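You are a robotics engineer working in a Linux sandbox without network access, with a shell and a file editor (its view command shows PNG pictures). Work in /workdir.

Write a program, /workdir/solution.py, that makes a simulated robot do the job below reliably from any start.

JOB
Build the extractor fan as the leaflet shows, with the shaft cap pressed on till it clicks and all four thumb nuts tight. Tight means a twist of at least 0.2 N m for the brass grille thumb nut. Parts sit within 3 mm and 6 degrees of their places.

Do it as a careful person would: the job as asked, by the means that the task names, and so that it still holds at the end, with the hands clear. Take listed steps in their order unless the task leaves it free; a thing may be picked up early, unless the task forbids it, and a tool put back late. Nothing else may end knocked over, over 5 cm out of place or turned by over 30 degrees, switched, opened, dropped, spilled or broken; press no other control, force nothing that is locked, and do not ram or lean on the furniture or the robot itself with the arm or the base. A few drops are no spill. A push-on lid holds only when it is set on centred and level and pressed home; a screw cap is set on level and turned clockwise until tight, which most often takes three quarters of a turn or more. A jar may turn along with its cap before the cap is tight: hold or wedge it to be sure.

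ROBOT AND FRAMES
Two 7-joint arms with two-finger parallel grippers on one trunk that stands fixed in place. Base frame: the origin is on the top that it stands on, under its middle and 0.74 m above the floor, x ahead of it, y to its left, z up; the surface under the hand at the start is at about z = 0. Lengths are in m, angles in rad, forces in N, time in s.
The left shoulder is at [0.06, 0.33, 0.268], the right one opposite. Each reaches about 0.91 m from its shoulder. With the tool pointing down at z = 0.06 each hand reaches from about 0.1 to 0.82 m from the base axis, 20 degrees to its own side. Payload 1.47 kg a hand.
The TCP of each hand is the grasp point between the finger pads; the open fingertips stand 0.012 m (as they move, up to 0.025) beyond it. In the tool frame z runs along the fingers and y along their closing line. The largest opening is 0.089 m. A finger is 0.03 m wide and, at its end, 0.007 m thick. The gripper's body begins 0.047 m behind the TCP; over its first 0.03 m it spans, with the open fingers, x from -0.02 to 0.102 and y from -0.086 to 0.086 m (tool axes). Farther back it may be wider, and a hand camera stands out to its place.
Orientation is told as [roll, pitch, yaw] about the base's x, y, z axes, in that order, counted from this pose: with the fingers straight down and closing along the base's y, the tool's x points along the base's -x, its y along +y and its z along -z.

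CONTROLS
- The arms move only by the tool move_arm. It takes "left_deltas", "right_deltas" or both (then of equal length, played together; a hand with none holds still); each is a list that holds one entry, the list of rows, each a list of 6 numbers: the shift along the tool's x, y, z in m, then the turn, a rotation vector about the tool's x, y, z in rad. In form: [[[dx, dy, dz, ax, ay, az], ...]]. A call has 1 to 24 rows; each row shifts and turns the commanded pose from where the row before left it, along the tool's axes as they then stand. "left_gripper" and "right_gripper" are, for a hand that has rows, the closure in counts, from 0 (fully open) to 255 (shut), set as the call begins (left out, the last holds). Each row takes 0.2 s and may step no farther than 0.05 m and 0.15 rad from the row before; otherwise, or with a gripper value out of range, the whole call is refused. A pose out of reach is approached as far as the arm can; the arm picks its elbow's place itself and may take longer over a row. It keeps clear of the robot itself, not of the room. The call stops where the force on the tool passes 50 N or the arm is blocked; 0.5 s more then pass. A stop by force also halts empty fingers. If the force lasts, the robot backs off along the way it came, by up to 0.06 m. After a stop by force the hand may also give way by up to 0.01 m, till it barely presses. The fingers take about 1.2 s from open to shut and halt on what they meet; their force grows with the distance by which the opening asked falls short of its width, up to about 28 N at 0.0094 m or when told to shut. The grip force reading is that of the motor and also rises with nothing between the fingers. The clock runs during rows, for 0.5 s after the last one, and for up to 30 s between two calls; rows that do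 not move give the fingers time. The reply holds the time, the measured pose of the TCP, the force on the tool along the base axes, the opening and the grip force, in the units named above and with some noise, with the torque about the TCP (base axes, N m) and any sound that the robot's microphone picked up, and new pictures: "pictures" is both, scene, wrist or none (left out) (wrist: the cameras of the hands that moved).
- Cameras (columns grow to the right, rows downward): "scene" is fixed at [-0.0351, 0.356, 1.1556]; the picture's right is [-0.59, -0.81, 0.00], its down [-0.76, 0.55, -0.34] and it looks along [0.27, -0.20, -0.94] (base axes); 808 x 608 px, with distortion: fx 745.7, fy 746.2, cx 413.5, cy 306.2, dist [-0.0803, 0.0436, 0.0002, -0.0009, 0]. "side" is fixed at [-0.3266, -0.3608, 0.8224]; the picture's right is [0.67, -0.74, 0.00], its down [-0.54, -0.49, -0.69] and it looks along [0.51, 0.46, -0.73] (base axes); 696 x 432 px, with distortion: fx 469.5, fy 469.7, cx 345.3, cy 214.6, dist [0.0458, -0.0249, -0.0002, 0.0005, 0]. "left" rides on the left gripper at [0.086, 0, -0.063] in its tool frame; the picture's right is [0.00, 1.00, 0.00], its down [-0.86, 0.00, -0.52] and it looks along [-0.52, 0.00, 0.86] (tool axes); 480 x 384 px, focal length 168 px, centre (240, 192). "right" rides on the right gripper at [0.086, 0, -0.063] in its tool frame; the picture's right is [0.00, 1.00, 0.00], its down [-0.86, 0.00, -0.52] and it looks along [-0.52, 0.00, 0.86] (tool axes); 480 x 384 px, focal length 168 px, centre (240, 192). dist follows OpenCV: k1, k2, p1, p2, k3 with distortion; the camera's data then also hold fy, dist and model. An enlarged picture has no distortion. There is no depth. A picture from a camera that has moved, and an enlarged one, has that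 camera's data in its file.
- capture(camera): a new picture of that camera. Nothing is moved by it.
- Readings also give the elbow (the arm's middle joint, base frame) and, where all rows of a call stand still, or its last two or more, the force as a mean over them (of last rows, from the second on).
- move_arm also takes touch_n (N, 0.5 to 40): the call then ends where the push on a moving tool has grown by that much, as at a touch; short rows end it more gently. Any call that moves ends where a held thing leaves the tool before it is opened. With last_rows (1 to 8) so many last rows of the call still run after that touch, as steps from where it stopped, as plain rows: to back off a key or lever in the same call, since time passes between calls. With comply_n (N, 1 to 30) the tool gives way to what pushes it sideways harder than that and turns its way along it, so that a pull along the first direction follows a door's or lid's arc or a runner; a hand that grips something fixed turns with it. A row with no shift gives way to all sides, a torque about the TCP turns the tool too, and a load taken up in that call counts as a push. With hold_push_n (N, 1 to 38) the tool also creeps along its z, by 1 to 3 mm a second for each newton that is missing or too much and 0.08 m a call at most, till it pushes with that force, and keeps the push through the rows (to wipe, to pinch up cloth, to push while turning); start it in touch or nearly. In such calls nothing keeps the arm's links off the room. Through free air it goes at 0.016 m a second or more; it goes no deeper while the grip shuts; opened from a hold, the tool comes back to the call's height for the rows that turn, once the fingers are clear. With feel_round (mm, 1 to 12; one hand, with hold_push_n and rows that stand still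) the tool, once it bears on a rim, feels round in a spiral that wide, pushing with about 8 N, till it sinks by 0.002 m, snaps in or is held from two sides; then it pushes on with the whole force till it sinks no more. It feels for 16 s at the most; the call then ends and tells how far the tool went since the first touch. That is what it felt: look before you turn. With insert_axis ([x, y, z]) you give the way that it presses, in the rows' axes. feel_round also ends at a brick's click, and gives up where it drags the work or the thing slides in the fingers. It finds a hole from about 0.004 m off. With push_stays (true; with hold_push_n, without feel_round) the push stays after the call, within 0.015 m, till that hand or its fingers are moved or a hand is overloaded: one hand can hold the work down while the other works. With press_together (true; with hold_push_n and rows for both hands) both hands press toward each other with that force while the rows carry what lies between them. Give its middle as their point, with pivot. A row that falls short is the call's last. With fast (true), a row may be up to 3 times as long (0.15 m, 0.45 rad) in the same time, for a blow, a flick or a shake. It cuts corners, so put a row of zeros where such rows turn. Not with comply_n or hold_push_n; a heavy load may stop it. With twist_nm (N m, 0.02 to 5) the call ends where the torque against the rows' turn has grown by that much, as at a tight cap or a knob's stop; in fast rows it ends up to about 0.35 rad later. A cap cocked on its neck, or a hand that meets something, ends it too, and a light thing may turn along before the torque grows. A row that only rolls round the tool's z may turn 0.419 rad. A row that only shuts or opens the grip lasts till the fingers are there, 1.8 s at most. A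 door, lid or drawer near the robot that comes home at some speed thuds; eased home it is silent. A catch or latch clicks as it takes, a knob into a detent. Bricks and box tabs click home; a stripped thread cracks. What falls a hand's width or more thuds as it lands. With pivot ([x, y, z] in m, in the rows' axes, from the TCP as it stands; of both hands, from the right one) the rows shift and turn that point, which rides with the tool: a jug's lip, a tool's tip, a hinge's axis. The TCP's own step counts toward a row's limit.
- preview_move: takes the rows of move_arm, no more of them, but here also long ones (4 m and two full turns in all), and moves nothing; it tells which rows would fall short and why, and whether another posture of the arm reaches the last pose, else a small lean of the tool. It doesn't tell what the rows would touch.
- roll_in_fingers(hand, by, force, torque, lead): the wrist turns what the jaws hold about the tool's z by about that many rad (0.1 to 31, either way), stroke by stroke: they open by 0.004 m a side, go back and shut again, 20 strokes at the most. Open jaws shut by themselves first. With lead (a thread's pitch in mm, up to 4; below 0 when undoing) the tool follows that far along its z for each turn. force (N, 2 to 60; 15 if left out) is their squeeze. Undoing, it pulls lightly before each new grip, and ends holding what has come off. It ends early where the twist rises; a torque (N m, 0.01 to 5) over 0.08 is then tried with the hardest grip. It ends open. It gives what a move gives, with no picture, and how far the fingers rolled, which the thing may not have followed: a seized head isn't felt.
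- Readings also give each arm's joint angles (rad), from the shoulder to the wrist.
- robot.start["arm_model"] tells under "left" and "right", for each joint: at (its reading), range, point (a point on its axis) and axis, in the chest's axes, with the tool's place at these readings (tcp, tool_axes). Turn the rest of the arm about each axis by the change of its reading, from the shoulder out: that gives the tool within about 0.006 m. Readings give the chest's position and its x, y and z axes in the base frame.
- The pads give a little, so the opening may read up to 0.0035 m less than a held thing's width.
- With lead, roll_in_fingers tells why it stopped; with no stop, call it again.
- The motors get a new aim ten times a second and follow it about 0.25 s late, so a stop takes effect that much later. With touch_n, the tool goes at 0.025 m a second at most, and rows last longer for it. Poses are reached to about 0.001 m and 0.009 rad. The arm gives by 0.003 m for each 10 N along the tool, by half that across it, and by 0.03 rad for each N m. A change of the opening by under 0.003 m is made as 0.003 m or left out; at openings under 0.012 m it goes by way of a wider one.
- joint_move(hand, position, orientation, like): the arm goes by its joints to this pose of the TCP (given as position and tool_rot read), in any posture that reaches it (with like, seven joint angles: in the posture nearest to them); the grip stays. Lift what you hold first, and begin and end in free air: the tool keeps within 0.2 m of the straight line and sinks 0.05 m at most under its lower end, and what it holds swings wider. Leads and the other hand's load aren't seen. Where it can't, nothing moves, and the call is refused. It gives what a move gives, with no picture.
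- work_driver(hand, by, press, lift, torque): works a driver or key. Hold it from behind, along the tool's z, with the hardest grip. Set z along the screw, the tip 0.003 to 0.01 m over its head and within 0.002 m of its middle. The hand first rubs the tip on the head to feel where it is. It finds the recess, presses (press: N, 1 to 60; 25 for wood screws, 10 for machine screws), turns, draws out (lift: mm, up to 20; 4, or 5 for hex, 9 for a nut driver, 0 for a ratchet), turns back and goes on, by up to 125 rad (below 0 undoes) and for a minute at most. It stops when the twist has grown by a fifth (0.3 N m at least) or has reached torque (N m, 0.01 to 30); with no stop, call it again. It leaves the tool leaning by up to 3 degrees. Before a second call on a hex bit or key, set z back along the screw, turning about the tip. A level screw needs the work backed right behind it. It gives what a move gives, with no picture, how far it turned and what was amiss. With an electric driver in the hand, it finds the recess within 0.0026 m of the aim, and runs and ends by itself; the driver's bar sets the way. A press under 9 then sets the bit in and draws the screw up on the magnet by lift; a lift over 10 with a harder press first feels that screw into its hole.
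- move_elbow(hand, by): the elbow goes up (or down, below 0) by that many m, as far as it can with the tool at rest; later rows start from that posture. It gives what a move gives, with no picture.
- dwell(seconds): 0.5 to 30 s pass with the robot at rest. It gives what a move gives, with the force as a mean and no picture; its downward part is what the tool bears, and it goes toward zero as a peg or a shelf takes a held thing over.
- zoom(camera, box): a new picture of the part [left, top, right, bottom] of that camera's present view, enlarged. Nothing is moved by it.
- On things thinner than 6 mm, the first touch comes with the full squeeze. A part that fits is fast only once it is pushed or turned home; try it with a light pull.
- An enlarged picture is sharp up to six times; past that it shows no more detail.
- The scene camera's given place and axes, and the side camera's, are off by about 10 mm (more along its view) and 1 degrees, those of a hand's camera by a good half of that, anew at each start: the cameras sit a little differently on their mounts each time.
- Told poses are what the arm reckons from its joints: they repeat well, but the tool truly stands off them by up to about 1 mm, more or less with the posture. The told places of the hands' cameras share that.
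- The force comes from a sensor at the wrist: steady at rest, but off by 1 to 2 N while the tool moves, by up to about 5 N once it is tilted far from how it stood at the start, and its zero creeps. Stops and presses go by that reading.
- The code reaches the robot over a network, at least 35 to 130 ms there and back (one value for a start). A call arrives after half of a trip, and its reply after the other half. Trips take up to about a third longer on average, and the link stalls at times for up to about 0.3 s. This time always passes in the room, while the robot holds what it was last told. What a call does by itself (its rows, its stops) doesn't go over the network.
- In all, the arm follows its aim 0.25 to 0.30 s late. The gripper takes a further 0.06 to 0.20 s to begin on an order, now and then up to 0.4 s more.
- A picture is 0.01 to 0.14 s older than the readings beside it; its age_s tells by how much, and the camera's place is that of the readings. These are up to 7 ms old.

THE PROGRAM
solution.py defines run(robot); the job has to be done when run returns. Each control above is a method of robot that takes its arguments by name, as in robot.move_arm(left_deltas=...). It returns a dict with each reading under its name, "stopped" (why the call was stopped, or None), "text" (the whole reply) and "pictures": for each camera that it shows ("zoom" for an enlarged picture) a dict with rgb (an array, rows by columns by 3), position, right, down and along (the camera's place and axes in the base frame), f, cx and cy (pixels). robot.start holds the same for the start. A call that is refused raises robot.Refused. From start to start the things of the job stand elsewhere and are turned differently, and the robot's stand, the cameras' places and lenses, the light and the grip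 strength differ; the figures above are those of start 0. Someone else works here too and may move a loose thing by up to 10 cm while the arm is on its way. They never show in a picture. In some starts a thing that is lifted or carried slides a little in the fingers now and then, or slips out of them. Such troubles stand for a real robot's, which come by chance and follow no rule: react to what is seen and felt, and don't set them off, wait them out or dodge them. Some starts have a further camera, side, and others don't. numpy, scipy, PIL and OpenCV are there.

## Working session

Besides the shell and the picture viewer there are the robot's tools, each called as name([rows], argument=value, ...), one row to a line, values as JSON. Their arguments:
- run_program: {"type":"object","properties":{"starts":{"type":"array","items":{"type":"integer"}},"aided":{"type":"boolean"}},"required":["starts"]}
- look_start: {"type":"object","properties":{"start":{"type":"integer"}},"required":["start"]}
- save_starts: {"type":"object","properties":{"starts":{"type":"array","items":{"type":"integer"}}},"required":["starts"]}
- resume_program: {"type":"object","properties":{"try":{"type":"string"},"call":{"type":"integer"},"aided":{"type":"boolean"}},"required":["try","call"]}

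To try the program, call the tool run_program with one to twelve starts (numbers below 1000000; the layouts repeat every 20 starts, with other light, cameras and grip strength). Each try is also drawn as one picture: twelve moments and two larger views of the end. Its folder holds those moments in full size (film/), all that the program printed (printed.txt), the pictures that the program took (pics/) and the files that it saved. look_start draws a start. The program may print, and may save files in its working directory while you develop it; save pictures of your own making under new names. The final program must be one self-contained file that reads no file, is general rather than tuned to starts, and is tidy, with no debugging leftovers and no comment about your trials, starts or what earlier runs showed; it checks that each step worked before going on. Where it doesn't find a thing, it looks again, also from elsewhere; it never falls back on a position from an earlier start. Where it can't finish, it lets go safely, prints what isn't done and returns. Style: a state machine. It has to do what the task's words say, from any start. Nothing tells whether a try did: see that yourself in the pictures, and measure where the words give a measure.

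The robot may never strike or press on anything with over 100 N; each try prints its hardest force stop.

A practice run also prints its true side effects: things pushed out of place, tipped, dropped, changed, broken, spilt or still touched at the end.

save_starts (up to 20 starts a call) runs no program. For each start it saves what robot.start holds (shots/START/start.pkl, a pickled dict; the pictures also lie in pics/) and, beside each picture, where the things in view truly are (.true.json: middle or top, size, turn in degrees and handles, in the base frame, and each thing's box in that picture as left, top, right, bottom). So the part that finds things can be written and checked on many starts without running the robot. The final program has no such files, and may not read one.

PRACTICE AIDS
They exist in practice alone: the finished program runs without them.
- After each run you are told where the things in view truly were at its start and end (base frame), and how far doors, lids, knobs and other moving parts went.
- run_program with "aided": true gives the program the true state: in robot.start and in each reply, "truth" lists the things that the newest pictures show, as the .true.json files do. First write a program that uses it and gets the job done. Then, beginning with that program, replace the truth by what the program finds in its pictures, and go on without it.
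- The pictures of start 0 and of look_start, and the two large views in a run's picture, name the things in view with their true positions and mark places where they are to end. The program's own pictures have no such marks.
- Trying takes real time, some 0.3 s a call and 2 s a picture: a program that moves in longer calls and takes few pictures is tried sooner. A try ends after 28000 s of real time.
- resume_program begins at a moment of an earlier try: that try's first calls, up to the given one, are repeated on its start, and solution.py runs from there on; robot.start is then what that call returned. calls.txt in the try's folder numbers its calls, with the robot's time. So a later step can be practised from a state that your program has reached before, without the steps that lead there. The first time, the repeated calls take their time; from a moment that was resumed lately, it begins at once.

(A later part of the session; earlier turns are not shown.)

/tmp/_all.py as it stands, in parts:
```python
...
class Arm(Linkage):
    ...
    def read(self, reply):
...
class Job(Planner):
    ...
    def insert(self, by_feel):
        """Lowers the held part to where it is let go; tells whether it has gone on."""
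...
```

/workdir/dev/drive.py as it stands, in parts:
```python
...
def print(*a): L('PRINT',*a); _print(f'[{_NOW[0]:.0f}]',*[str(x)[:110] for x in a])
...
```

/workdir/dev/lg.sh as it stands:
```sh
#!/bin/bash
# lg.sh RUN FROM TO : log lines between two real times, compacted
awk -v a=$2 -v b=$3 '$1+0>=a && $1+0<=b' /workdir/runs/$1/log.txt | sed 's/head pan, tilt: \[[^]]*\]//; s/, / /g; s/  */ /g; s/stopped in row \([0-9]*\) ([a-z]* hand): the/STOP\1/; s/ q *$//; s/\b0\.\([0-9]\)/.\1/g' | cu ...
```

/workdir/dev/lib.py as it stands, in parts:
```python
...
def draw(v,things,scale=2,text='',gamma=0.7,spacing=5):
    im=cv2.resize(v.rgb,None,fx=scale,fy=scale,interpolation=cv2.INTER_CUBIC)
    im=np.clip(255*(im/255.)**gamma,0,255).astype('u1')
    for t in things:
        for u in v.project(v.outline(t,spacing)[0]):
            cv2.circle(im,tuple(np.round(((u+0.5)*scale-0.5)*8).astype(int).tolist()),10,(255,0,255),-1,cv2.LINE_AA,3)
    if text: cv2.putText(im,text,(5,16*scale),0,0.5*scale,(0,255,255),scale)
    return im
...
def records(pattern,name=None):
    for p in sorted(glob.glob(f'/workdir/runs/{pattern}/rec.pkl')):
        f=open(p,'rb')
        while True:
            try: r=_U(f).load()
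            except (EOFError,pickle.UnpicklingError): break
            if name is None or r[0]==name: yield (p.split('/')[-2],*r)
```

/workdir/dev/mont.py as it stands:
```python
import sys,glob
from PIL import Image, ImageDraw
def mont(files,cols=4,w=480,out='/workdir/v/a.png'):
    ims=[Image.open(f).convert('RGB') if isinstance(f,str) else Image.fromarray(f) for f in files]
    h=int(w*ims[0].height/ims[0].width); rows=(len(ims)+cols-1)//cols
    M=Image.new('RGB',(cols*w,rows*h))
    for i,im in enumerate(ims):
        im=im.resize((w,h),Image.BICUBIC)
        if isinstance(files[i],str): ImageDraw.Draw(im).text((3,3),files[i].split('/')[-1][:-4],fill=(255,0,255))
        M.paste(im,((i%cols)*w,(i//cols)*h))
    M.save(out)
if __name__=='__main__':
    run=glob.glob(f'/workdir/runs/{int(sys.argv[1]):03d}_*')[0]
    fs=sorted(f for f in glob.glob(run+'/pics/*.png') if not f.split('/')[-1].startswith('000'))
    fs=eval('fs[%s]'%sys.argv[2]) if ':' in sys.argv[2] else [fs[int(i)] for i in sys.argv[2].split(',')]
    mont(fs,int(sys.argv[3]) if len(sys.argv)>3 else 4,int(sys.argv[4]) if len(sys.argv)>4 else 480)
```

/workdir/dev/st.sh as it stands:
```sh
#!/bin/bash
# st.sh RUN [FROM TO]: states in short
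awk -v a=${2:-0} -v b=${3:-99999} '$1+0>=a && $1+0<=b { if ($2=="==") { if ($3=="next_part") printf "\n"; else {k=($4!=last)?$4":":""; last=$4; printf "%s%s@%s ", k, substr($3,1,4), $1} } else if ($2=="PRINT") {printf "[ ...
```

```bash
cd /workdir; dev/st.sh 024_start1013 1900 9000 2500; dev/lg.sh 024_start1013 1840 2440 170 | head -120
```

```text
sleeve:chec@1944 [CHECK: the sleeve is not in its place] reco@1984 find@1991 appr@2070 grip@2076 fit@2100 [FIT: the left arm was stopped on its way: stopped ] reco@2111 find@2120 appr@2145 find@2148 appr@2215 grip@2217 set_@2227 find@2252 appr@2291 grip@2293 fit@2313 chec@2439 
find@2440 appr@2604 appr@2608 grip@2610 set_@2637 find@2669 appr@2674 grip@2675 fit@2685 chec@2943 [CHECK: the sleeve sits askew] find@2943 appr@2951 grip@2954 [GRIP: the sleeve does not show between the fingers] reco@2971 find@2974 appr@3003 grip@3045 fit@3084 chec@3293 [CHECK: the sleeve sits askew] find@3294 appr@3306 appr@3321 grip@3326 fit@3352 chec@3824 [CHECK: the sleeve sits askew] find@3825 appr@3843 grip@3851 fit@3876 chec@4268 [CHECK: the sleeve sits askew] find@4269 appr@4306 grip@4312 fit@4335 chec@4454 [CHECK: the sleeve sits askew] find@4455 appr@4507 grip@4512 fit@4532 chec@4663 
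grille:find@4664 appr@4667 grip@4668 fit@4682 chec@4794 
nut:find@4795 appr@4804 grip@4806 fit@4822 chec@4937 scre@4938 chec@5669 
find@5675 appr@5698 grip@5700 fit@5716 chec@5789 scre@5790 chec@6208 
find@6209 appr@6220 grip@6224 fit@6239 chec@6313 scre@6314 chec@7637 
find@7646 appr@7658 grip@7662 fit@7679 chec@7707 [CHECK: the nut sits askew] find@7708 appr@7710 grip@7712 fit@7739 [FIT: the nut has slid in the fingers] reco@7759 set_@7760 [SET_DOWN: the right arm was stopped on its way: st] reco@7776 find@7779 appr@8019 grip@8023 fit@8046 [FIT: the right arm was stopped on its way: stopped] reco@8048 find@8051 appr@8094 grip@8097 fit@8117 [FIT: the left arm was stopped on its way: stopped ] reco@8129 find@8132 appr@8136 appr@8145 grip@8148 fit@8170 [FIT: the nut has slid in the fingers] reco@8176 find@8178 appr@8185 grip@8188 [GRIP: the nut does not show between the fingers] reco@8207 find@8212 appr@8266 grip@8271 [GRIP: the nut does not show between the fingers] reco@8291 find@8296 appr@8396 grip@8406 fit@8423 [FIT: the right arm was stopped on its way: stopped] reco@8435 find@8438 appr@8488 grip@8494 fit@8518 [FIT: the nut does not show between the fingers] reco@8526 find@8531 appr@8565 grip@8571 fit@8587 [FIT: the right arm was stopped on its way: stopped] reco@8603 find@8605 appr@8639 appr@8645 appr@8648 grip@8650 fit@8673 [FIT: the nut has slid in the fingers] with@8687 set_@8687 [Not fitted: nut x1] 

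 1845 #602 691.0 mo l [.2233 .0763 .2219] [.009 -.066 -1.82] F [-.9 .4 .2] T -.01 w .0118
 1852 #603 692.2 mo l [.2235 .0762 .2219] [.009 -.066 -1.82] F [-1.7 1.8 4.0] T -.02 w .0118
 1860 #604 693.4 mo l [.2233 .0762 .2218] [.012 -.066 -1.82] F [-.5 1.9 6.9] T -.01 w .0118
 1868 #605 694.6 mo l [.2236 .0763 .2218] [.01 -.07 -1.821] F [-1.5 .9 6.6] T -.02 w .0118
 1876 #606 695.8 mo l [.2234 .0762 .2218] [.012 -.068 -1.82] F [-.5 2.3 8.4] T -.02 w .0118
 1884 #607 697.0 mo l [.2238 .0761 .2218] [.008 -.07 -1.82] F [-2.2 2.3 10.4] T -.04 w .0118
 1891 #608 698.2 mo l [.2237 .076 .2219] [.009 -.066 -1.821] F [-.9 .0 .1] T -.02 w .0118
 1891 push left .2181 10 -> .2218
 1892 fit_held v sleeve[.2229 .0669 .1464] t0.01 y0.03 P[.2237 .076 .2219] .0118 -> sleeve[.2226 .0667 .1463] t0.00 y0.03
 1892 in hand True [-.3 -.3 .1] [ .1 -.2 -.2] no truth
 1898 #610 699.3 mo l [.2237 .0759 .2219] [.009 -.066 -1.821] F [-.7 .3 .7] T -.03 w .0118 q STOP2 force on the tool changed by as much as was asked; the commanded pose n
 1898 touch left P[.2237 .076 .1352] -> .0867
 1905 #611 700.5 mo l [.2237 .0759 .2219] [.009 -.066 -1.821] F [-.8 .1 .2] T -.02 w .0118
 1913 #612 701.8 mo l [.2238 .0758 .2219] [.007 -.065 -1.821] F [-1.3 1.7 3.9] T -.03 w .0118
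 1920 #613 703.0 mo l [.2238 .0761 .2218] [.009 -.07 -1.82] F [-1.3 .5 4.9] T -.03 w .0118
 1928 #614 704.2 mo l [.2242 .0753 .222] [.005 -.066 -1.82] F [-2.5 3.9 9.6] T -.05 w .0118
 1936 #615 705.4 mo l [.2241 .0753 .2221] [.007 -.067 -1.82] F [-1.3 .1 .1] T -.02 w .0118
 1936 push left .2139 10 -> .2220
 1944 #616 706.6 mo l [.224 .0753 .222] [.007 -.067 -1.82] F [-.7 .3 -.3] T -.02 w .0252
 1944 == check sleeve t=706.6 call=616
 1944 fit see_on_fan sleeve[.2191 .067 .0611] t0.05 y0.03 s0.28 moved [-.7 -.6 .4] no truth
 1944 see_on_fan left (sleeve[.2216 .0671 .0606] t0.00 y0.03) -> None
 1978 #618 713.1 jo l [.222 .067 .2266] [-.004 .0 -.52] F [-.7 .3 -.2] T -.03 w .0252 q [1.0 -.6 -.0 2.6 -.0 1.1 -2.6]
 1978 fit see_on_fan sleeve[.2209 .0637 .0607] t0.04 y0.03 s0.41 moved [-.4 -2. 0. ] no truth
 1978 see_on_fan left (sleeve[.2216 .0671 .0606] t0.00 y0.03) -> None
 1983 #620 715.3 jo l [.2218 .0669 .2264] [.0 .0 .525] F [-.6 .3 -.1] T -.03 w .0252 q [1.0 -.6 .0 2.6 .0 1.1 -1.6]
 1984 fit see_on_fan sleeve[.2242 .0643 .0602] t0.04 y0.04 s0.42 moved [ 1.4 -2.2 -.5] no truth
 1984 see_on_fan left (sleeve[.2216 .0671 .0606] t0.00 y0.03) -> None
 1984 !! Setback('the sleeve is not in its place')
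 1984 PRINT CHECK: the sleeve is not in its place
 1984 == recover sleeve t=715.3 call=621
 1991 #622 716.4 mo l [.2218 .0668 .2265] [.0 .0 .525] F [-.5 .2 -.1] T -.03 w .0333
 1991 == find sleeve t=716.4 call=622
 1998 #623 717.6 jo l [.2257 .1103 .2594] [-.004 .0 .526] F [-1.0 .3 -.2] T -.02 w .0333 q [.9 -.7 -.0 2.6 .0 1.3 -1.7]
 2033 #633 738.4 jo l [.2753 .0357 .2594] [.002 .0 -1.047] F [-.9 .3 -.4] T -.03 w .0333 q [.1 -.5 .7 2.3 .3 1.3 2.7]
 2062 #643 754.8 mo l [.2752 .0358 .2593] [.0 .0 -1.049] F [-.7 .3 -.3] T -.03 w .0252
 2065 #644 757.5 jo l [.2448 .1122 .2915] [-.018 .141 -2.592] F [-.3 .0 -.2] T -.03 w .0252 q [.5 -.7 .4 2.4 .1 1.4 1.3]
 2066 #645 759.9 jo l [.2261 .1808 .2941] [-.153 -.016 2.119] F [-.7 .0 -.2] T -.04 w .0252 q [.9 -.9 .0 2.6 -.1 1.5 -.1]
 2068 #646 762.3 jo l [.2168 .2208 .2517] [.051 -.089 .461] F [-.4 .3 .1] T -.03 w .0252 q [1.3 -1.1 -.3 2.7 -.4 1.6 -1.5]
 2070 #647 764.6 jo l [.1947 .2242 .1792] [.003 .154 -1.312] F [-.8 .3 -.1] T -.05 w .0252 q [1.7 -1.4 -.7 2.8 -.7 1.7 -2.9]
 2070 pick left sleeve[.1902 .2408 .009 ] t0.00 y-.00 pitch .15 pinch [ 0. 0. 13.9] True
 2070 == approach sleeve t=764.6 call=647
 2075 refit left sleeve[.1902 .2408 .009 ] t0.00 y-.00 -> sleeve[.1902 .2405 .009 ] t0.00 y0.00
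 2076 pick left sleeve[.1902 .2405 .009 ] t0.00 y0.00 pitch .15 pinch [ 0. 0. 13.9] True
 2076 == grip sleeve t=764.6 call=653
 2078 #654 768.6 mo l [.1947 .2242 .1806] [-.005 .143 -1.309] F [-.9 .1 .0] T -.05 w .0252
 2080 #655 772.3 mo l [.1915 .2352 .1052] [.002 .147 -1.309] F [-.9 .2 .1] T -.05 w .0252
 2081 fit grip sleeve[.1903 .2405 .0094] t0.00 y0.00 s0.89 moved [ .1 -0. .4] no truth
 2082 #657 774.0 mo l [.1914 .2382 .0813] [.002 .155 -1.309] F [-.6 .3 -.2] T -.05 w .0252
 2082 touch left P[.191 .2385 .0812] -> .0000
 2088 #658 775.4 mo l [.1913 .2382 .0812] [.0 .155 -1.309] F [-1.2 -.2 -.2] T -.05 w .0126
 2099 #659 777.0 mo l [.1917 .238 .2536] [-.002 .157 -1.309] F [-.6 .0 .1] T -.05 w .0126
 2100 fit_held v sleeve[.1908 .2408 .1818] t0.01 y0.00 P[.1917 .238 .2536] .0126 -> sleeve[.1912 .2404 .1813] t0.01 y-.01
 2100 in hand True [-.6 .3 .5] [ .2 -.5 .5] no truth
 2100 == fit sleeve t=777.0 call=660
 2102 #661 778.4 jo l [.1914 .2379 .2603] [-.004 .157 -1.309] F [-.6 .3 -.3] T -.05 w .0126 q [1.9 -1.4 -.6 2.6 -.5 2.0 -2.8]
 2105 #662 780.8 jo l [.1908 .2066 .3008] [.124 -.051 .32] F [-.6 .3 -.4] T -.04 w .0126 q [1.7 -1.1 -.4 2.5 -.4 1.8 -1.4]
 2111 #663 783.0 jo l [.1914 .1599 .3163] [-.058 -.117 1.689] F [-1.1 .1 -.6] T -.05 w .0 q [1.5 -.9 -.3 2.4 -.3 1.7 -.1] heard: thud stopped (left hand): the held thing 
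 2111 !! Setback('the left arm was stopped on its way: stopped (left hand): the held thing left the tool; the commanded pose is now the measured one')
 2111 PRINT FIT: the left arm was stopped on its way: stopped (left hand): the held thing left the tool; the commanded pose is now the measured one
 2111 == recover sleeve t=783.0 call=663
 2113 fit_held v sleeve[.1933 .1775 .2461] t0.28 y2.99 P[.1914 .1599 .3163] .0000 -> None
 2113 in hand False [0. 0. 0.] [0. 0. 0.] no truth
 2119 #665 784.3 mo l [.1917 .1601 .3167] [-.058 -.115 1.689] F [-.5 .0 -.2] T -.04 w .0
 2120 #666 785.7 mo l [.1916 .1601 .3166] [-.058 -.115 1.689] F [-.7 .2 -.2] T -.05 w .03
 2120 == find sleeve t=785.7 call=666
 2122 #667 787.4 jo l [.2004 .1599 .2589] [-.002 -.003 1.568] F [-.7 .2 -.2] T -.02 w .03 q [.9 -.9 .0 2.7 .0 1.4 -.7]
 2124 recognise sleeve [.2004 .2202 .0045] sleeve[.1982 .1873 .0195] t1.62 y-.13 s0.91 no truth
 2126 recognise sleeve [.1976 .0244 .109 ] sleeve[.2217 .0672 .1396] t0.46 y0.05 s0.81 no truth
 2141 #676 797.9 mo l [.2001 .1599 .259] [-.002 -.003 1.568] F [-.7 .1 -.3] T -.02 w .0248
 2143 #677 799.8 jo r [.4577 -.4777 .4774] [.091 -.011 -1.81] F [-.6 .2 -.4] T .02 w .0252 q [-.3 -.1 -.0 1.5 -.0 1.7 -1.7]
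 2144 #678 801.6 jo l [.2366 .1 .3029] [.224 .054 .798] F [-.9 .2 -.1] T -.05 w .0248 q [.8 -.5 .0 2.2 .1 1.6 -1.5]
 2145 #679 803.3 jo l [.2888 .0298 .2937] [.244 .398 .062] F [-.8 .2 -.2] T -.06 w .0248 q [.8 .0 .0 1.8 .1 1.8 -2.3]
 2145 pick left sleeve[.2217 .0672 .1396] t0.46 y0.05 pitch .0 pinch [ 0. 0. 13.9] True
 2145 == approach sleeve t=803.3 call=679
 2148 recognise sleeve [.2356 .0681 .1367] None 
 2148 refit left sleeve[.2217 .0672 .1396] t0.46 y0.05 -> None
 2148 == find sleeve t=803.3 call=681
 2150 #682 806.6 jo l [.2855 .0372 .2863] [.328 .124 .695] F [-.7 .1 -.5] T -.06 w .0248 q [.8 -.1 .0 1.9 .1 1.6 -1.6]
 2151 #683 808.2 jo l [.2825 .045 .278] [.22 -.066 1.323] F [-.7 .4 .0] T -.04 w .0248 q [.8 -.2 .1 2.1 .1 1.5 -1.0]
 2155 #684 810.5 jo l [.2746 .0607 .2588] [.0 .002 2.622] F [-.3 .3 -.2] T -.02 w .0248 q [.9 -.4 .0 2.4 .0 1.2 .4]
 2185 #699 827.3 jo l [.2502 .0104 .259] [-.003 .002 1.574] F [-.5 .2 -.5] T -.02 w .0248 q [1.0 -.4 .0 2.3 .0 1.2 -.5]
 2215 #710 843.6 jo l [.1977 .1798 .1382] [.0 -.173 1.461] F [-.5 .1 .0] T -.04 w .0248 q [1.6 -1.0 -.7 2.9 -.6 1.3 -.2]
 2215 pick left sleeve[.2061 .2587 .016 ] t1.52 y-.13 pitch 1.35 pinch [-0. -0. 21.4] False
 2215 == approach sleeve t=843.6 call=710
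 2216 refit left sleeve[.2061 .2587 .016 ] t1.52 y-.13 -> sleeve[.2059 .2586 .0165] t1.56 y-.12
 2217 pick left sleeve[.2059 .2586 .0165] t1.56 y-.12 pitch 1.35 pinch [ 0. -0. 21.4] False
 2217 == grip sleeve t=843.6 call=712
 2218 #713 845.5 mo l [.1964 .1755 .1367] [-.003 -.216 1.454] F [-.4 .2 -.1] T -.05 w .0248
 2221 #714 849.1 mo l [.1976 .1918 .0628] [.003 -.206 1.463] F [-.4 .5 -.2] T -.04 w .0248
 2221 fit grip sleeve[.2061 .2583 .0163] t1.56 y-.12 s0.94 moved [ .2 -.2 -.2] no truth
 2223 #716 851.0 mo l [.1987 .1964 .0378] [-.004 -.211 1.456] F [-.6 .1 -.1] T -.04 w .0248
 2223 touch left P[.1991 .1963 .0381] -> .0000
 2224 #717 852.4 mo l [.1999 .1968 .0377] [-.004 -.209 1.456] F [-.7 .1 -.4] T -.05 w .0118
 2227 #718 854.0 mo l [.2 .1956 .2095] [-.004 -.209 1.456] F [-.3 -.1 .0] T -.04 w .0118
 2227 fit_held v sleeve[.2072 .257 .188 ] t1.56 y-.12 P[.2 .1956 .2095] .0118 -> sleeve[.207 .2576 .1882] t1.56 y-.11
 2227 in hand True [-.6 .2 -.1] [-0. -.4 -.3] no truth
 2227 == set_down sleeve t=854.0 call=719
 2231 #720 856.0 jo l [.1894 .2276 .2103] [.412 -.157 1.391] F [-.6 .1 -.3] T -.07 w .0118 q [1.0 -.7 -.4 2.7 -.1 1.6 -.9]
 2233 #721 857.4 jo l [.2061 .2149 .2073] [.686 .243 1.503] F [-.5 .3 -.1] T -.01 w .0118 q [.5 -.4 -.2 2.6 .2 1.6 -1.5]
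 2236 #722 859.0 jo l [.282 .2134 .2002] [.733 .81 1.784] F [-.6 .2 -.1] T .03 w .0118 q [-.0 -.2 -.1 2.5 .6 1.7 -2.0]
 2238 #723 860.5 jo l [.392 .288 .1918] [.003 1.353 1.572] F [-.4 .3 -.4] T .05 w .0118 q [-.5 .1 -.1 2.4 1.0 1.7 -2.6]
 2240 #724 861.7 mo l [.3917 .2878 .1013] [.009 1.356 1.583] F [-.1 .3 -.4] T .02 w .0118
 2244 #725 863.5 mo l [.3913 .2879 .0725] [.014 1.356 1.585] F [-.8 .3 1.5] T .05 w .0118
 2244 touch left P[.3916 .288 .0716] 3 -> .0000
 2250 #726 864.6 mo l [.3911 .2881 .0721] [-.026 1.355 1.548] F [-.4 .0 -.3] T .05 w .0252
 2252 #727 866.1 mo l [.3915 .2877 .2157] [-.024 1.352 1.548] F [-.5 .2 -.4] T .06 w .0252
 2252 == find sleeve t=866.1 call=727
 2254 #728 867.7 jo l [.3533 .269 .1955] [.393 .592 1.651] F [-.6 -.2 -.3] T .01 w .0252 q [-.2 -.2 -.0 2.4 .5 1.5 -2.0]
 2255 #729 868.9 jo l [.3697 .2722 .2144] [.251 .244 1.579] F [-.5 .4 -.4] T .01 w .0252 q [-.0 -.3 .0 2.4 .3 1.3 -1.7]
 2256 #730 870.4 jo l [.4 .2607 .2597] [.002 -.002 1.569] F [-.3 -.1 -.1] T -.02 w .0252 q [.2 -.4 -.0 2.4 -.0 1.2 -1.4]
 2259 #732 872.7 jo l [.3493 .4605 .2592] [.002 .0 1.571] F [-.4 -.1 -.2] T -.02 w .0252 q [-.4 -.5 -.0 2.5 -.0 1.2 -2.0]
 2263 #734 875.4 jo r [.4399 -.0955 .1828] [.0 .798 -1.051] F [-.6 .0 -.4] T -.02 w .0252 q [.2 .2 .0 2.1 .8 1.3 -2.3]
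 2291 #744 891.2 jo l [.3923 .267 .1818] [.009 .002 1.571] F [-.5 .2 -.4] T -.02 w .0252 q [.2 -.4 -.0 2.6 .0 1.0 -1.4]
 2291 pick left sleeve[.3909 .2669 .01 ] t0.01 y-.29 pitch .0 pinch [-0. 0. 13.9] True
 2291 == approach sleeve t=891.2 call=744
 2293 refit left sleeve[.3909 .2669 .01 ] t0.01 y-.29 -> sleeve[.3904 .2657 .009 ] t0.00 y-.29
 2293 pick left sleeve[.3904 .2657 .009 ] t0.00 y-.29 pitch .0 pinch [ 0. 0. 13.9] True
 2293 == grip sleeve t=891.2 call=746
 2294 #747 892.7 mo l [.3906 .2657 .1815] [.0 .0 1.571] F [.0 .2 -.4] T -.02 w .0252
```

```bash
cd /workdir; dev/lg.sh 024_start1013 2313 4670 150 | grep -v " mo [lr] \| jo [lr] " | grep "see_on_fan\|fit_from\|touch\|push\|==\|recogn\|PRINT" | cut -c1-130 | head -130
```

```text
 2313 == fit sleeve t=901.1 call=753
 2318 fit fit_from thing[.2806 .01 .0091] t0.00 y0.02 s0.79 moved [-0. -.1 .1] 
 2318 fit fit_from thing[.2806 .01 .0091] t0.00 y0.02 s0.79 moved [ .3 -.5 .1] 
 2320 fit fit_from thing[.2805 .0101 .009 ] t0.00 y0.02 s0.79 moved [-.1 .1 0. ] 
 2320 fit fit_from thing[.2805 .0101 .009 ] t0.00 y0.02 s0.79 moved [ .2 -.3 0. ] 
 2328 touch left P[.2215 .0688 .2292] -> .0047
 2333 touch left P[.2215 .0688 .2252] -> .0000
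 2335 touch left P[.2215 .0688 .2222] -> .0000
 2336 touch left P[.2207 .0686 .2132] -> .0000
 2342 touch left P[.221 .0689 .1301] -> .0785
 2363 push left .2006 10 -> .2001
 2380 touch left P[.2212 .0681 .1301] -> .0026
 2434 push left .1301 10 -> .1326
 2439 == check sleeve t=931.8 call=779
 2439 fit see_on_fan sleeve[.2215 .0671 .063 ] t0.01 y-.51 s0.88 moved [ 0. -.2 2. ] no truth
 2440 fit fit_from thing[.2803 .0107 .0084] t0.00 y0.01 s0.88 moved [-.1 .6 -.6] 
 2440 fit fit_from thing[.2803 .0107 .0084] t0.00 y0.01 s0.88 moved [ .1 .3 -.6] 
 2440 see_on_fan left (sleeve[.2214 .0671 .061 ] t0.00 y-.51) -> sleeve[.2215 .0671 .063 ] t0.01 y-.51
 2440 == next_part sleeve t=931.8 call=781
 2440 == find sleeve t=931.8 call=781
 2512 recognise sleeve [.2072 .1506 .0045] sleeve[.2191 .0953 .0318] t2.01 y0.37 s0.80 no truth
 2604 == approach sleeve t=1027.8 call=843
 2605 recognise sleeve [.2244 .0827 .0083] sleeve[.2151 .0785 .0165] t1.57 y0.07 s0.94 no truth
 2608 == approach sleeve t=1030.7 call=846
 2610 == grip sleeve t=1030.7 call=849
 2616 touch right P[.211 .1381 .0386] -> .0000
 2637 == set_down sleeve t=1041.3 call=856
 2659 touch right P[ .4022 -.152 .0692] 3 -> .0009
 2669 == find sleeve t=1058.5 call=866
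 2674 == approach sleeve t=1064.6 call=871
 2675 recognise sleeve [ .3914 -.1488 .0099] sleeve[ .3896 -.1297 .0107] t0.00 y-.00 s0.95 no truth
 2675 == grip sleeve t=1064.6 call=873
 2681 touch right P[ .39 -.1303 .0816] -> .0000
 2685 == fit sleeve t=1074.6 call=880
 2688 fit fit_from thing[.2811 .0098 .0088] t0.00 y-.00 s0.30 moved [ .8 -.9 -.2] 
 2688 fit fit_from thing[.2811 .0098 .0088] t0.00 y-.01 s0.30 moved [ .8 -.7 -.2] 
 2690 fit fit_from thing[.2812 .01 .009 ] t0.00 y0.01 s0.33 moved [ .8 -.8 -0. ] 
 2690 fit fit_from thing[.2812 .0099 .0088] t0.00 y0.01 s0.32 moved [ .9 -.5 -.2] 
 2692 touch right P[ .3384 -.047 .2297] -> .0000
 2694 touch right P[ .3384 -.047 .2257] -> .0000
 2695 touch right P[ .3384 -.047 .2227] -> .0000
 2699 touch right P[ .338 -.0469 .2137] -> .0075
 2743 push right .2137 10 -> .2211
 2747 fit fit_from thing[.28 .0097 .0092] t0.00 y-.01 s0.34 moved [-.4 -1. .2] 
 2747 fit fit_from thing[.2801 .0098 .0093] t0.00 y-.01 s0.34 moved [-.2 -.7 .3] 
 2749 touch right P[ .3384 -.0473 .2291] -> .0000
 2750 touch right P[ .3384 -.0473 .2251] -> .0000
 2751 touch right P[ .3384 -.0473 .2221] -> .0000
 2755 touch right P[ .3389 -.0471 .2131] -> .0079
 2810 push right .2131 10 -> .2211
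 2937 touch right P[ .3356 -.0415 .1292] -> .0017
 2943 == check sleeve t=1129.4 call=917
 2943 fit see_on_fan sleeve[ .3349 -.0413 .0636] t0.05 y0.01 s0.74 moved [-2.7 4.3 3.1] no truth
 2943 fit fit_from thing[.2791 .0095 .0085] t0.00 y-.00 s0.36 moved [-1.2 -1.3 -.5] 
 2943 fit fit_from thing[.2791 .0097 .0089] t0.00 y-.00 s0.35 moved [-1.2 -.8 -.1] 
 2943 see_on_fan right (sleeve[ .3389 -.0467 .0604] t0.00 y0.01) -> sleeve[ .3349 -.0413 .0636] t0.05 y0.01
 2943 PRINT CHECK: the sleeve sits askew
 2943 == find sleeve t=1129.4 call=919
 2951 == approach sleeve t=1135.1 call=920
 2954 == grip sleeve t=1135.1 call=923
 2960 touch right P[ .3373 -.0427 .1362] -> .0000
 2971 PRINT GRIP: the sleeve does not show between the fingers
 2971 == recover sleeve t=1145.8 call=930
 2974 == find sleeve t=1149.0 call=933
 2978 recognise sleeve [ .3344 -.0485 .074 ] sleeve[ .3347 -.0359 .0614] t0.08 y0.00 s0.82 no truth
 2985 recognise sleeve [.2095 .0046 .074 ] sleeve[ .2193 -.0393 .066 ] t0.05 y0.00 s0.83 no truth
 3003 == approach sleeve t=1166.9 call=946
 3045 == grip sleeve t=1166.9 call=951
 3071 touch right P[ .337 -.0426 .1309] -> .0000
 3084 == fit sleeve t=1207.1 call=958
 3087 fit fit_from thing[.281 .0102 .009 ] t0.00 y0.00 s0.36 moved [ .6 -.6 -0. ] 
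 3087 fit fit_from thing[.281 .0101 .009 ] t0.00 y0.00 s0.36 moved [ .7 -.3 -0. ] 
 3089 fit fit_from thing[.281 .0099 .0093] t0.00 y0.00 s0.36 moved [ .7 -.8 .3] 
 3089 fit fit_from thing[.281 .0099 .0093] t0.00 y0.00 s0.36 moved [ .8 -.6 .3] 
 3091 touch right P[ .3384 -.0479 .2283] -> .0000
 3093 touch right P[ .3384 -.0479 .2243] -> .0000
 3094 touch right P[ .3384 -.0479 .2213] -> .0000
 3098 touch right P[ .3383 -.0471 .2123] -> .0082
 3151 push right .2125 10 -> .2204
 3155 fit fit_from thing[.2811 .0103 .0086] t0.00 y0.01 s0.37 moved [ .8 -.5 -.4] 
 3155 fit fit_from thing[.2811 .0103 .0086] t0.00 y0.01 s0.37 moved [ .9 -.2 -.4] 
 3157 touch right P[ .3383 -.0485 .2278] -> .0000
 3158 touch right P[ .3383 -.0485 .2238] -> .0000
 3159 touch right P[ .3383 -.0485 .2208] -> .0000
 3163 touch right P[ .3384 -.0488 .2118] -> .0087
 3212 push right .2125 10 -> .2204
 3288 touch right P[ .3369 -.0426 .1282] -> .0017
 3293 == check sleeve t=1254.8 call=995
 3294 fit see_on_fan sleeve[ .335 -.043 .063] t0.06 y-.00 s0.66 moved [-2.6 2. 2.6] no truth
 3294 fit fit_from thing[.2809 .0094 .009 ] t0.00 y0.00 s0.40 moved [ .6 -1.3 -0. ] 
 3294 fit fit_from thing[.2809 .0094 .0089] t0.00 y0.00 s0.41 moved [ .6 -1.1 -.1] 
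 3294 see_on_fan right (sleeve[ .3389 -.0467 .0604] t0.00 y-.00) -> sleeve[ .335 -.043 .063] t0.06 y-.00
 3294 PRINT CHECK: the sleeve sits askew
 3294 == find sleeve t=1254.8 call=997
 3306 == approach sleeve t=1262.2 call=998
 3310 recognise sleeve [ .3439 -.056 .0627] sleeve[ .3356 -.0388 .0611] t0.05 y0.00 s0.92 no truth
 3321 == approach sleeve t=1268.4 call=1002
 3326 == grip sleeve t=1268.4 call=1004
 3336 touch right P[ .3384 -.0407 .1335] -> .0000
 3352 == fit sleeve t=1281.4 call=1011
 3355 fit fit_from thing[.2804 .0096 .0094] t0.00 y0.02 s0.34 moved [ .1 -1.1 .4] 
 3355 fit fit_from thing[.2804 .0096 .0094] t0.00 y0.02 s0.34 moved [ .1 -.9 .4] 
 3358 fit fit_from thing[.2795 .0097 .0085] t0.00 y0.00 s0.38 moved [-.8 -1. -.5] 
 3358 fit fit_from thing[.2795 .0098 .0086] t0.00 y0.00 s0.37 moved [-.8 -.7 -.4] 
 3362 touch right P[ .3383 -.0475 .231 ] -> .0000
 3363 touch right P[ .3383 -.0475 .227 ] -> .0000
 3365 touch right P[ .3383 -.0475 .224 ] -> .0000
 3370 touch right P[ .3379 -.048 .215 ] -> .0082
 3443 push right .2152 10 -> .2231
 3449 fit fit_from thing[.2799 .0097 .0088] t0.00 y0.01 s0.37 moved [-.4 -1.1 -.2] 
 3449 fit fit_from thing[.2795 .0096 .0086] t0.00 y0.00 s0.37 moved [-.7 -.8 -.4] 
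 3451 touch right P[ .3386 -.0486 .2306] -> .0000
 3452 touch right P[ .3386 -.0486 .2266] -> .0000
 3454 touch right P[ .3386 -.0486 .2236] -> .0000
 3458 touch right P[ .3387 -.049 .2146] -> .0087
 3523 push right .2153 10 -> .2233
 3665 fit fit_from thing[.2798 .0099 .0087] t0.00 y0.01 s0.39 moved [-.5 -.9 -.3] 
 3665 fit fit_from thing[.2798 .0098 .0087] t0.00 y0.01 s0.39 moved [-.4 -.7 -.3] 
 3667 touch right P[ .3386 -.0485 .2305] -> .0000
 3668 touch right P[ .3386 -.0485 .2265] -> .0000
 3670 touch right P[ .3386 -.0485 .2235] -> .0000
 3676 touch right P[ .3378 -.0483 .2145] -> .0090
 3739 push right .2155 10 -> .2234
 3818 touch right P[ .3389 -.044 .1315] -> .0019
 3824 == check sleeve t=1359.2 call=1065
 3824 fit see_on_fan sleeve[ .3384 -.0409 .0621] t0.06 y0.01 s0.85 moved [.8 4. 1.7] no truth
 3824 fit fit_from thing[.2802 .0097 .0092] t0.00 y-.02 s0.40 moved [-.1 -1.1 .2] 
 3825 fit fit_from thing[.2802 .0098 .0095] t0.00 y-.02 s0.40 moved [-.1 -.6 .5] 
 3825 see_on_fan right (sleeve[ .3389 -.0467 .0604] t0.00 y0.01) -> sleeve[ .3384 -.0409 .0621] t0.06 y0.01
 3825 PRINT CHECK: the sleeve sits askew
```

```bash
cd /workdir; ls runs/024_start1013/ runs/024_start1013/film; ls runs/024_start1013/pics | wc -l; ls runs/024_start1013/pics | sed -n '200,215p'
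```

```text
runs/024_start1013/:
calls.txt
film
film.png
log.txt
pics
printed.txt
rec.pkl
solution.py

runs/024_start1013/film:
00_0s.png
01_74s.png
02_126s.png
03_242s.png
04_461s.png
05_705s.png
06_873s.png
07_1199s.png
08_1640s.png
09_2132s.png
10_2365s.png
11_2694s.png
1424
110_zoom.png
1110_zoom.json
1110_zoom.png
1113_zoom.json
1113_zoom.png
111_zoom.json
111_zoom.png
1126_zoom.json
1126_zoom.png
1130_zoom.json
1130_zoom.png
1131_zoom.json
1131_zoom.png
1133_zoom.json
1133_zoom.png
1134_zoom.json
```

```bash
cd /workdir; dev/lg.sh 024_start1013 2604 2640 220; python3 - <<'E'
import cv2,numpy as np
a=[cv2.imread(f'runs/024_start1013/pics/{n}_zoom.png') for n in (851,856,881,882) ]
import glob
print([x is not None for x in a])
print(sorted(int(f.split('/')[-1].split('_')[0]) for f in glob.glob('runs/024_start1013/pics/*.png') if 840<int(f.split('/')[-1].split('_')[0])<890))
E
```

```text
 2604 #843 1027.8 jo r [.1976 .1971 .1274] [-.004 -.516 -1.335] F [-.5 .9 -.9] T .01 w .0252 q [1.4 .8 .0 1.2 -.2 1.6 -.4]
 2604 pick right sleeve[.209 .1501 .014 ] t1.13 y0.37 pitch 1.5 pinch [-0. -0. 23.9] False
 2604 == approach sleeve t=1027.8 call=843
 2605 recognise sleeve [.2244 .0827 .0083] sleeve[.2151 .0785 .0165] t1.57 y0.07 s0.94 no truth
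 2605 refit right sleeve[.209 .1501 .014 ] t1.13 y0.37 -> sleeve[.2151 .0785 .0165] t1.57 y0.07
 2608 #846 1030.7 jo r [.2104 .1446 .1378] [.004 -.071 -1.503] F [-.8 .5 -.8] T .02 w .0252 q [1.2 .2 .0 2.0 -.0 1.0 -.3]
 2608 pick right sleeve[.2151 .0785 .0165] t1.57 y0.07 pitch 1.5 pinch [-0. -0. 21.4] False
 2608 == approach sleeve t=1030.7 call=846
 2610 refit right sleeve[.2151 .0785 .0165] t1.57 y0.07 -> sleeve[.2149 .079 .0166] t1.56 y0.07
 2610 pick right sleeve[.2149 .079 .0166] t1.56 y0.07 pitch 1.5 pinch [ 0. 0. 21.4] False
 2610 == grip sleeve t=1030.7 call=849
 2612 #850 1032.8 mo r [.2106 .1449 .1377] [-.007 -.066 -1.501] F [-.6 .3 -.8] T .01 w .0252
 2614 #851 1036.4 mo r [.2113 .1395 .064] [.0 -.066 -1.503] F [-.7 .5 -.9] T .02 w .0252
 2615 fit grip sleeve[.215 .0789 .0165] t1.56 y0.07 s0.94 moved [ .1 -.2 -0. ] no truth
 2616 #853 1038.3 mo r [.2106 .1387 .0387] [.0 -.068 -1.501] F [-.5 .4 -.6] T .02 w .0252
 2616 touch right P[.211 .1381 .0386] -> .0000
 2622 #854 1039.7 mo r [.2107 .1388 .0388] [.0 -.067 -1.511] F [-.6 .5 -.5] T .02 w .0118
 2636 #855 1041.3 mo r [.2102 .1375 .2092] [.002 -.063 -1.51] F [-.6 .7 -1.3] T .01 w .0118
 2637 fit_held v sleeve[.2139 .0775 .1869] t1.56 y0.06 P[.2102 .1375 .2092] .0118 -> sleeve[.2147 .0779 .1863] t1.55 y0.06
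 2637 in hand True [.4 .8 .6] [-0. .5 -.1] no truth
 2637 == set_down sleeve t=1041.3 call=856
[True, True, True, True]
[841, 842, 843, 845, 847, 849, 850, 851, 852, 854, 856, 857, 858, 859, 860, 861, 862, 863, 864, 865, 867, 868, 869, 870, 871, 872, 873, 874, 875, 876, 877, 878, 879, 880, 881, 882, 883, 886, 887, 888, 889]
```

```bash
cd /workdir; python3 - <<'E'
import cv2,numpy as np
a=[cv2.resize(cv2.imread(f'runs/024_start1013/pics/{n}_zoom.png'),(640,512)) for n in (852,882,883,886) ]
cv2.imwrite('v/a.png',np.vstack([np.hstack(a[:2]),np.hstack(a[2:])]))
E
```

```text
(no output)
```

View /workdir/v/a.png

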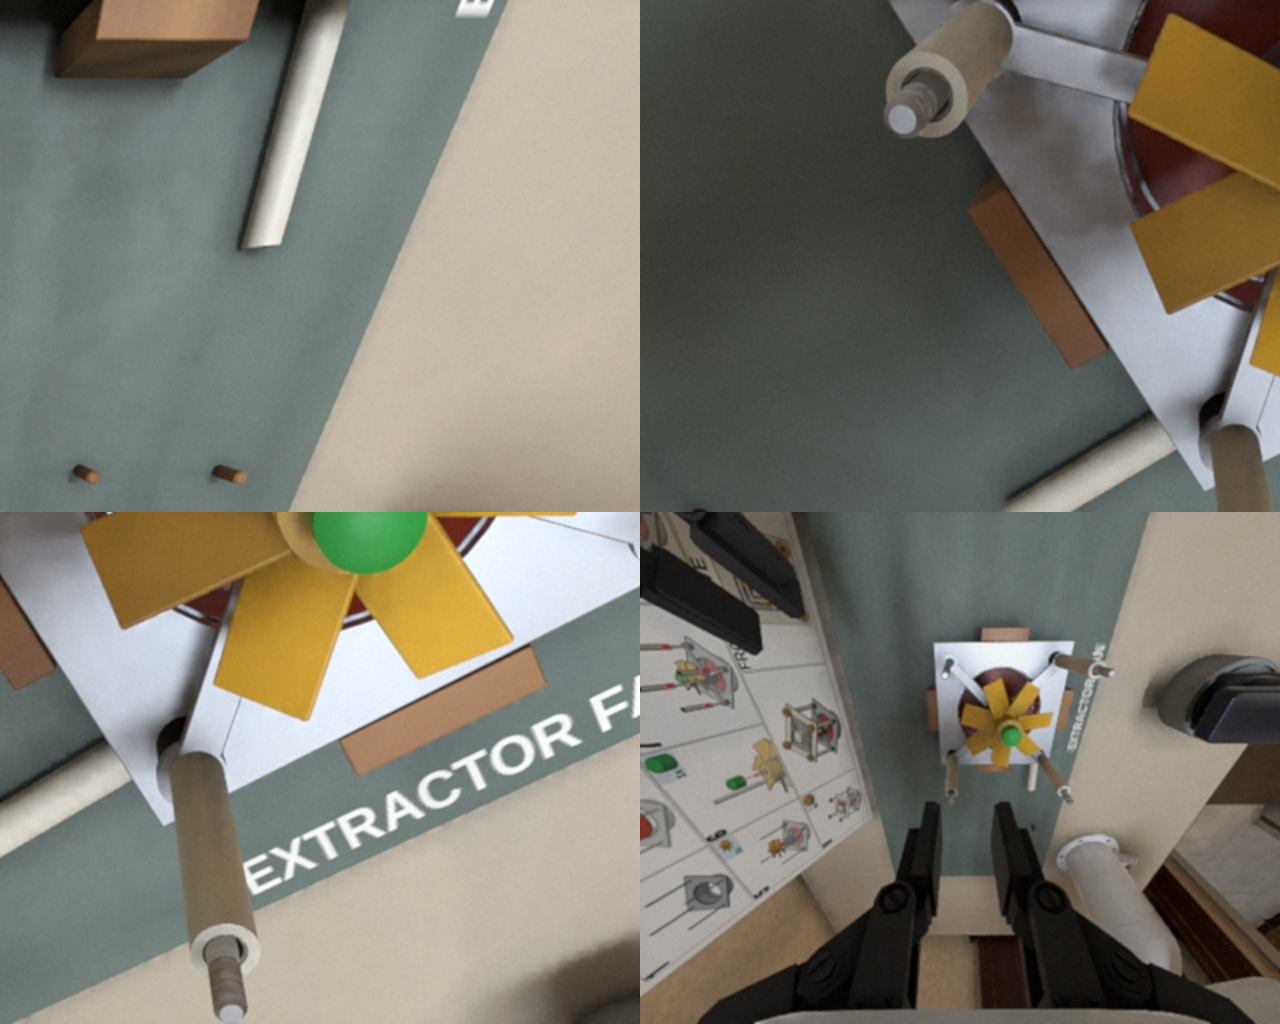

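```bash
cd /workdir; sed -n '850,858p;881,884p' runs/024_start1013/calls.txt | cut -c1-150; cat runs/024_start1013/pics/882_zoom.json | head -c 600; python3 - <<'E'
import sys; sys.path.insert(0,'dev')
exec(open('dev/lib.py').read())
rs=[r for r in records('runs/024_start1013','fit_from')]
print(len(rs))
for i,r in enumerate(rs):
    print(i, round(r[-1].score,2), end='; ')
E
```

```text
850 1032.8 s move_arm
851 1036.4 s move_arm
852 1036.5 s zoom
853 1038.3 s move_arm
854 1039.7 s move_arm
855 1041.3 s move_arm
856 1041.4 s zoom
857 1044.8 s joint_move
858 1046.3 s joint_move
881 1075.9 s joint_move
882 1076.0 s zoom
883 1076.0 s zoom
884 1077.1 s move_arm
{"position": [0.35, 0.0175, 0.3226], "right": [-0.4997, -0.8662, 0.0001], "down": [-0.7413, 0.4277, 0.5173], "along": [-0.4481, 0.2585, -0.8559], "f": 822.5, "cx": 377.1, "cy": 383.0, "age_s": 0.135}0
```

```bash
cd /workdir; cat dev/lib.py; cat dev/drive.py | tail -5; wc -l dev/drive.py
```

```text
import glob,sys,os,pickle,json,time
_src=''.join(open(f).read()+'\n\n' for f in sorted(glob.glob('/workdir/src/*.py')))
open('/tmp/_all.py','w').write(_src)
exec(compile(_src,'/tmp/_all.py','exec'))
from PIL import Image
sys.path.insert(0,'/workdir/dev')
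from mont import mont
np.set_printoptions(precision=4,suppress=True,linewidth=200)
def draw(v,things,scale=2,text='',gamma=0.7,spacing=5):
    im=cv2.resize(v.rgb,None,fx=scale,fy=scale,interpolation=cv2.INTER_CUBIC)
    im=np.clip(255*(im/255.)**gamma,0,255).astype('u1')
    for t in things:
        for u in v.project(v.outline(t,spacing)[0]):
            cv2.circle(im,tuple(np.round(((u+0.5)*scale-0.5)*8).astype(int).tolist()),10,(255,0,255),-1,cv2.LINE_AA,3)
    if text: cv2.putText(im,text,(5,16*scale),0,0.5*scale,(0,255,255),scale)
    return im
def dimfit(make,x0,steps,reaches=(12,8,6,4,3,2,2,1.5,1.5),free=None,verbose=True):
    """make(x)-> list of (view,thing). reach in px."""
    from scipy.spatial import cKDTree
    x=np.array(x0,float); free=list(range(len(x))) if free is None else free
    for reach in reaches:
        obs=[]
        for v,t in make(x):
            P,T=v.outline(t)
            if len(P)<4: obs.append(None); continue
            px=v.pixel(t.middle); n,off,w=v.find_edges(P,T,reach*px)
            obs.append((P,n,off/px,w,t.pose.into(P),T@t.pose.R,px,v.camera))
        def res(x):
            out=[]
            for (v,t),o in zip(make(x),obs):
                if o is None: continue
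                al=t.shape.edges(t.pose.into(v.camera.p),o[6])
                _,i=cKDTree(np.hstack([al[:,:3],al[:,3:]*0.02])).query(np.hstack([o[4],o[5]*0.02]))
                a=al[i]; P=a[:,:3]+a[:,3:]*((o[4]-a[:,:3])*a[:,3:]).sum(1,keepdims=True)
                P=o[7].out(v.camera.into(t.pose.out(P)))
                out.append(((P-o[0])*o[1]).sum(1)/o[6])
            return np.concatenate(out)
        E=np.eye(len(x))
        J=np.stack([(res(x+E[k]*steps[k])-res(x-E[k]*steps[k]))/(2*steps[k]) for k in free],1)
        off=np.concatenate([o[2] for o in obs if o]); w=np.concatenate([o[3] for o in obs if o]); d=np.zeros(len(free))
        for it in range(6):
            r=off-J@d; W=w/(1+(r/(reach/3))**2)**(1 if it else 0.3)
            A=J.T@(J*W[:,None])+np.diag(1/(np.array(steps)[free]*20)**2); d=np.linalg.solve(A,J.T@(W*off))
        x[free]+=d
    if verbose: print('rms',np.sqrt((W*r*r).sum()/W.sum()).round(2),'inl',(w*(abs(r)<1)).mean().round(2),len(r))
    return x
def start(s): return pickle.load(open(f'/workdir/shots/{s}/start.pkl','rb'))
def truth(s): return json.load(open(f'/workdir/shots/{s}/pics/000_scene.true.json'))['things']
def frame_xy(s):
    T=[]
    for c in ('scene','side','left','right'):
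        f=f'/workdir/shots/{s}/pics/000_{c}.true.json'
        if os.path.exists(f): T+=json.load(open(f))['things']
    sl=np.unique(np.array([t['centre'] for t in T if 'sleeve' in t['name']]),axis=0)
    return np.r_[(sl.min(0)+sl.max(0))[:2]/2+[0.055,0],0]
class _U(pickle.Unpickler):
    def persistent_load(s,p):
        G=globals()
        if p[0]=='g': return G[p[1]]
        if p[0]=='s': return G[p[1]].shape
        if p[0]=='n': return G[p[1]](*p[2])
        if p[0]=='v':
            v=View.__new__(View); v.__dict__.update(p[2]); v.rgb=cv2.imdecode(p[1],1); v.tone=cv2.GaussianBlur((v.rgb*v.gains).astype('f4'),(0,0),0.8); return v
        o=G[p[1]].__new__(G[p[1]]); o.__dict__.update(p[2]); return o
def records(pattern,name=None):
    for p in sorted(glob.glob(f'/workdir/runs/{pattern}/rec.pkl')):
        f=open(p,'rb')
        while True:
            try: r=_U(f).load()
            except (EOFError,pickle.UnpicklingError): break
            if name is None or r[0]==name: yield (p.split('/')[-2],*r)
def print(*a): L('PRINT',*a); _print(f'[{_NOW[0]:.0f}]',*[str(x)[:110] for x in a])
def run(robot):
    try: Job(_Robot(robot)).run()
    except Exception: L(traceback.format_exc()); _print(traceback.format_exc()[-700:])
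    _print('real',round(time.time()-_T0),'sim',_NOW[0])
62 dev/drive.py
```

```bash
cd /workdir; python3 - <<'E'
exec(open('dev/lib.py').read())
rs=[r for r in records('024_start1013','fit_from')]
k=[i for i,r in enumerate(rs) if r[-1].score<0.45]
print(len(rs),k[:5],k[-5:], [round(r[-1].score,2) for r in rs[k[0]::6]])
ims=[]
for i in (k[0]-1,k[0],k[0]+30,len(rs)-30):
    r=rs[i]; v=r[2][0][0]
    ims.append(cv2.resize(draw(v,[r[-1].thing],1),(640,512)))
cv2.imwrite('v/a.png',np.vstack([np.hstack(ims[:2]),np.hstack(ims[2:])])[:,:,::-1])
E
```

```text
176 [76, 77, 78, 79, 80] [171, 172, 173, 174, 175] [np.float64(0.3), np.float64(0.36), np.float64(0.37), np.float64(0.38), np.float64(0.4), np.float64(0.54), np.float64(0.56), np.float64(0.61), np.float64(0.53), np.float64(0.62), np.float64(0.75), np.float64(0.8), np.float64(0.76), np.float64(0.71), np.float64(0.51), np.float64(0.57), np.float64(0.31)]
```

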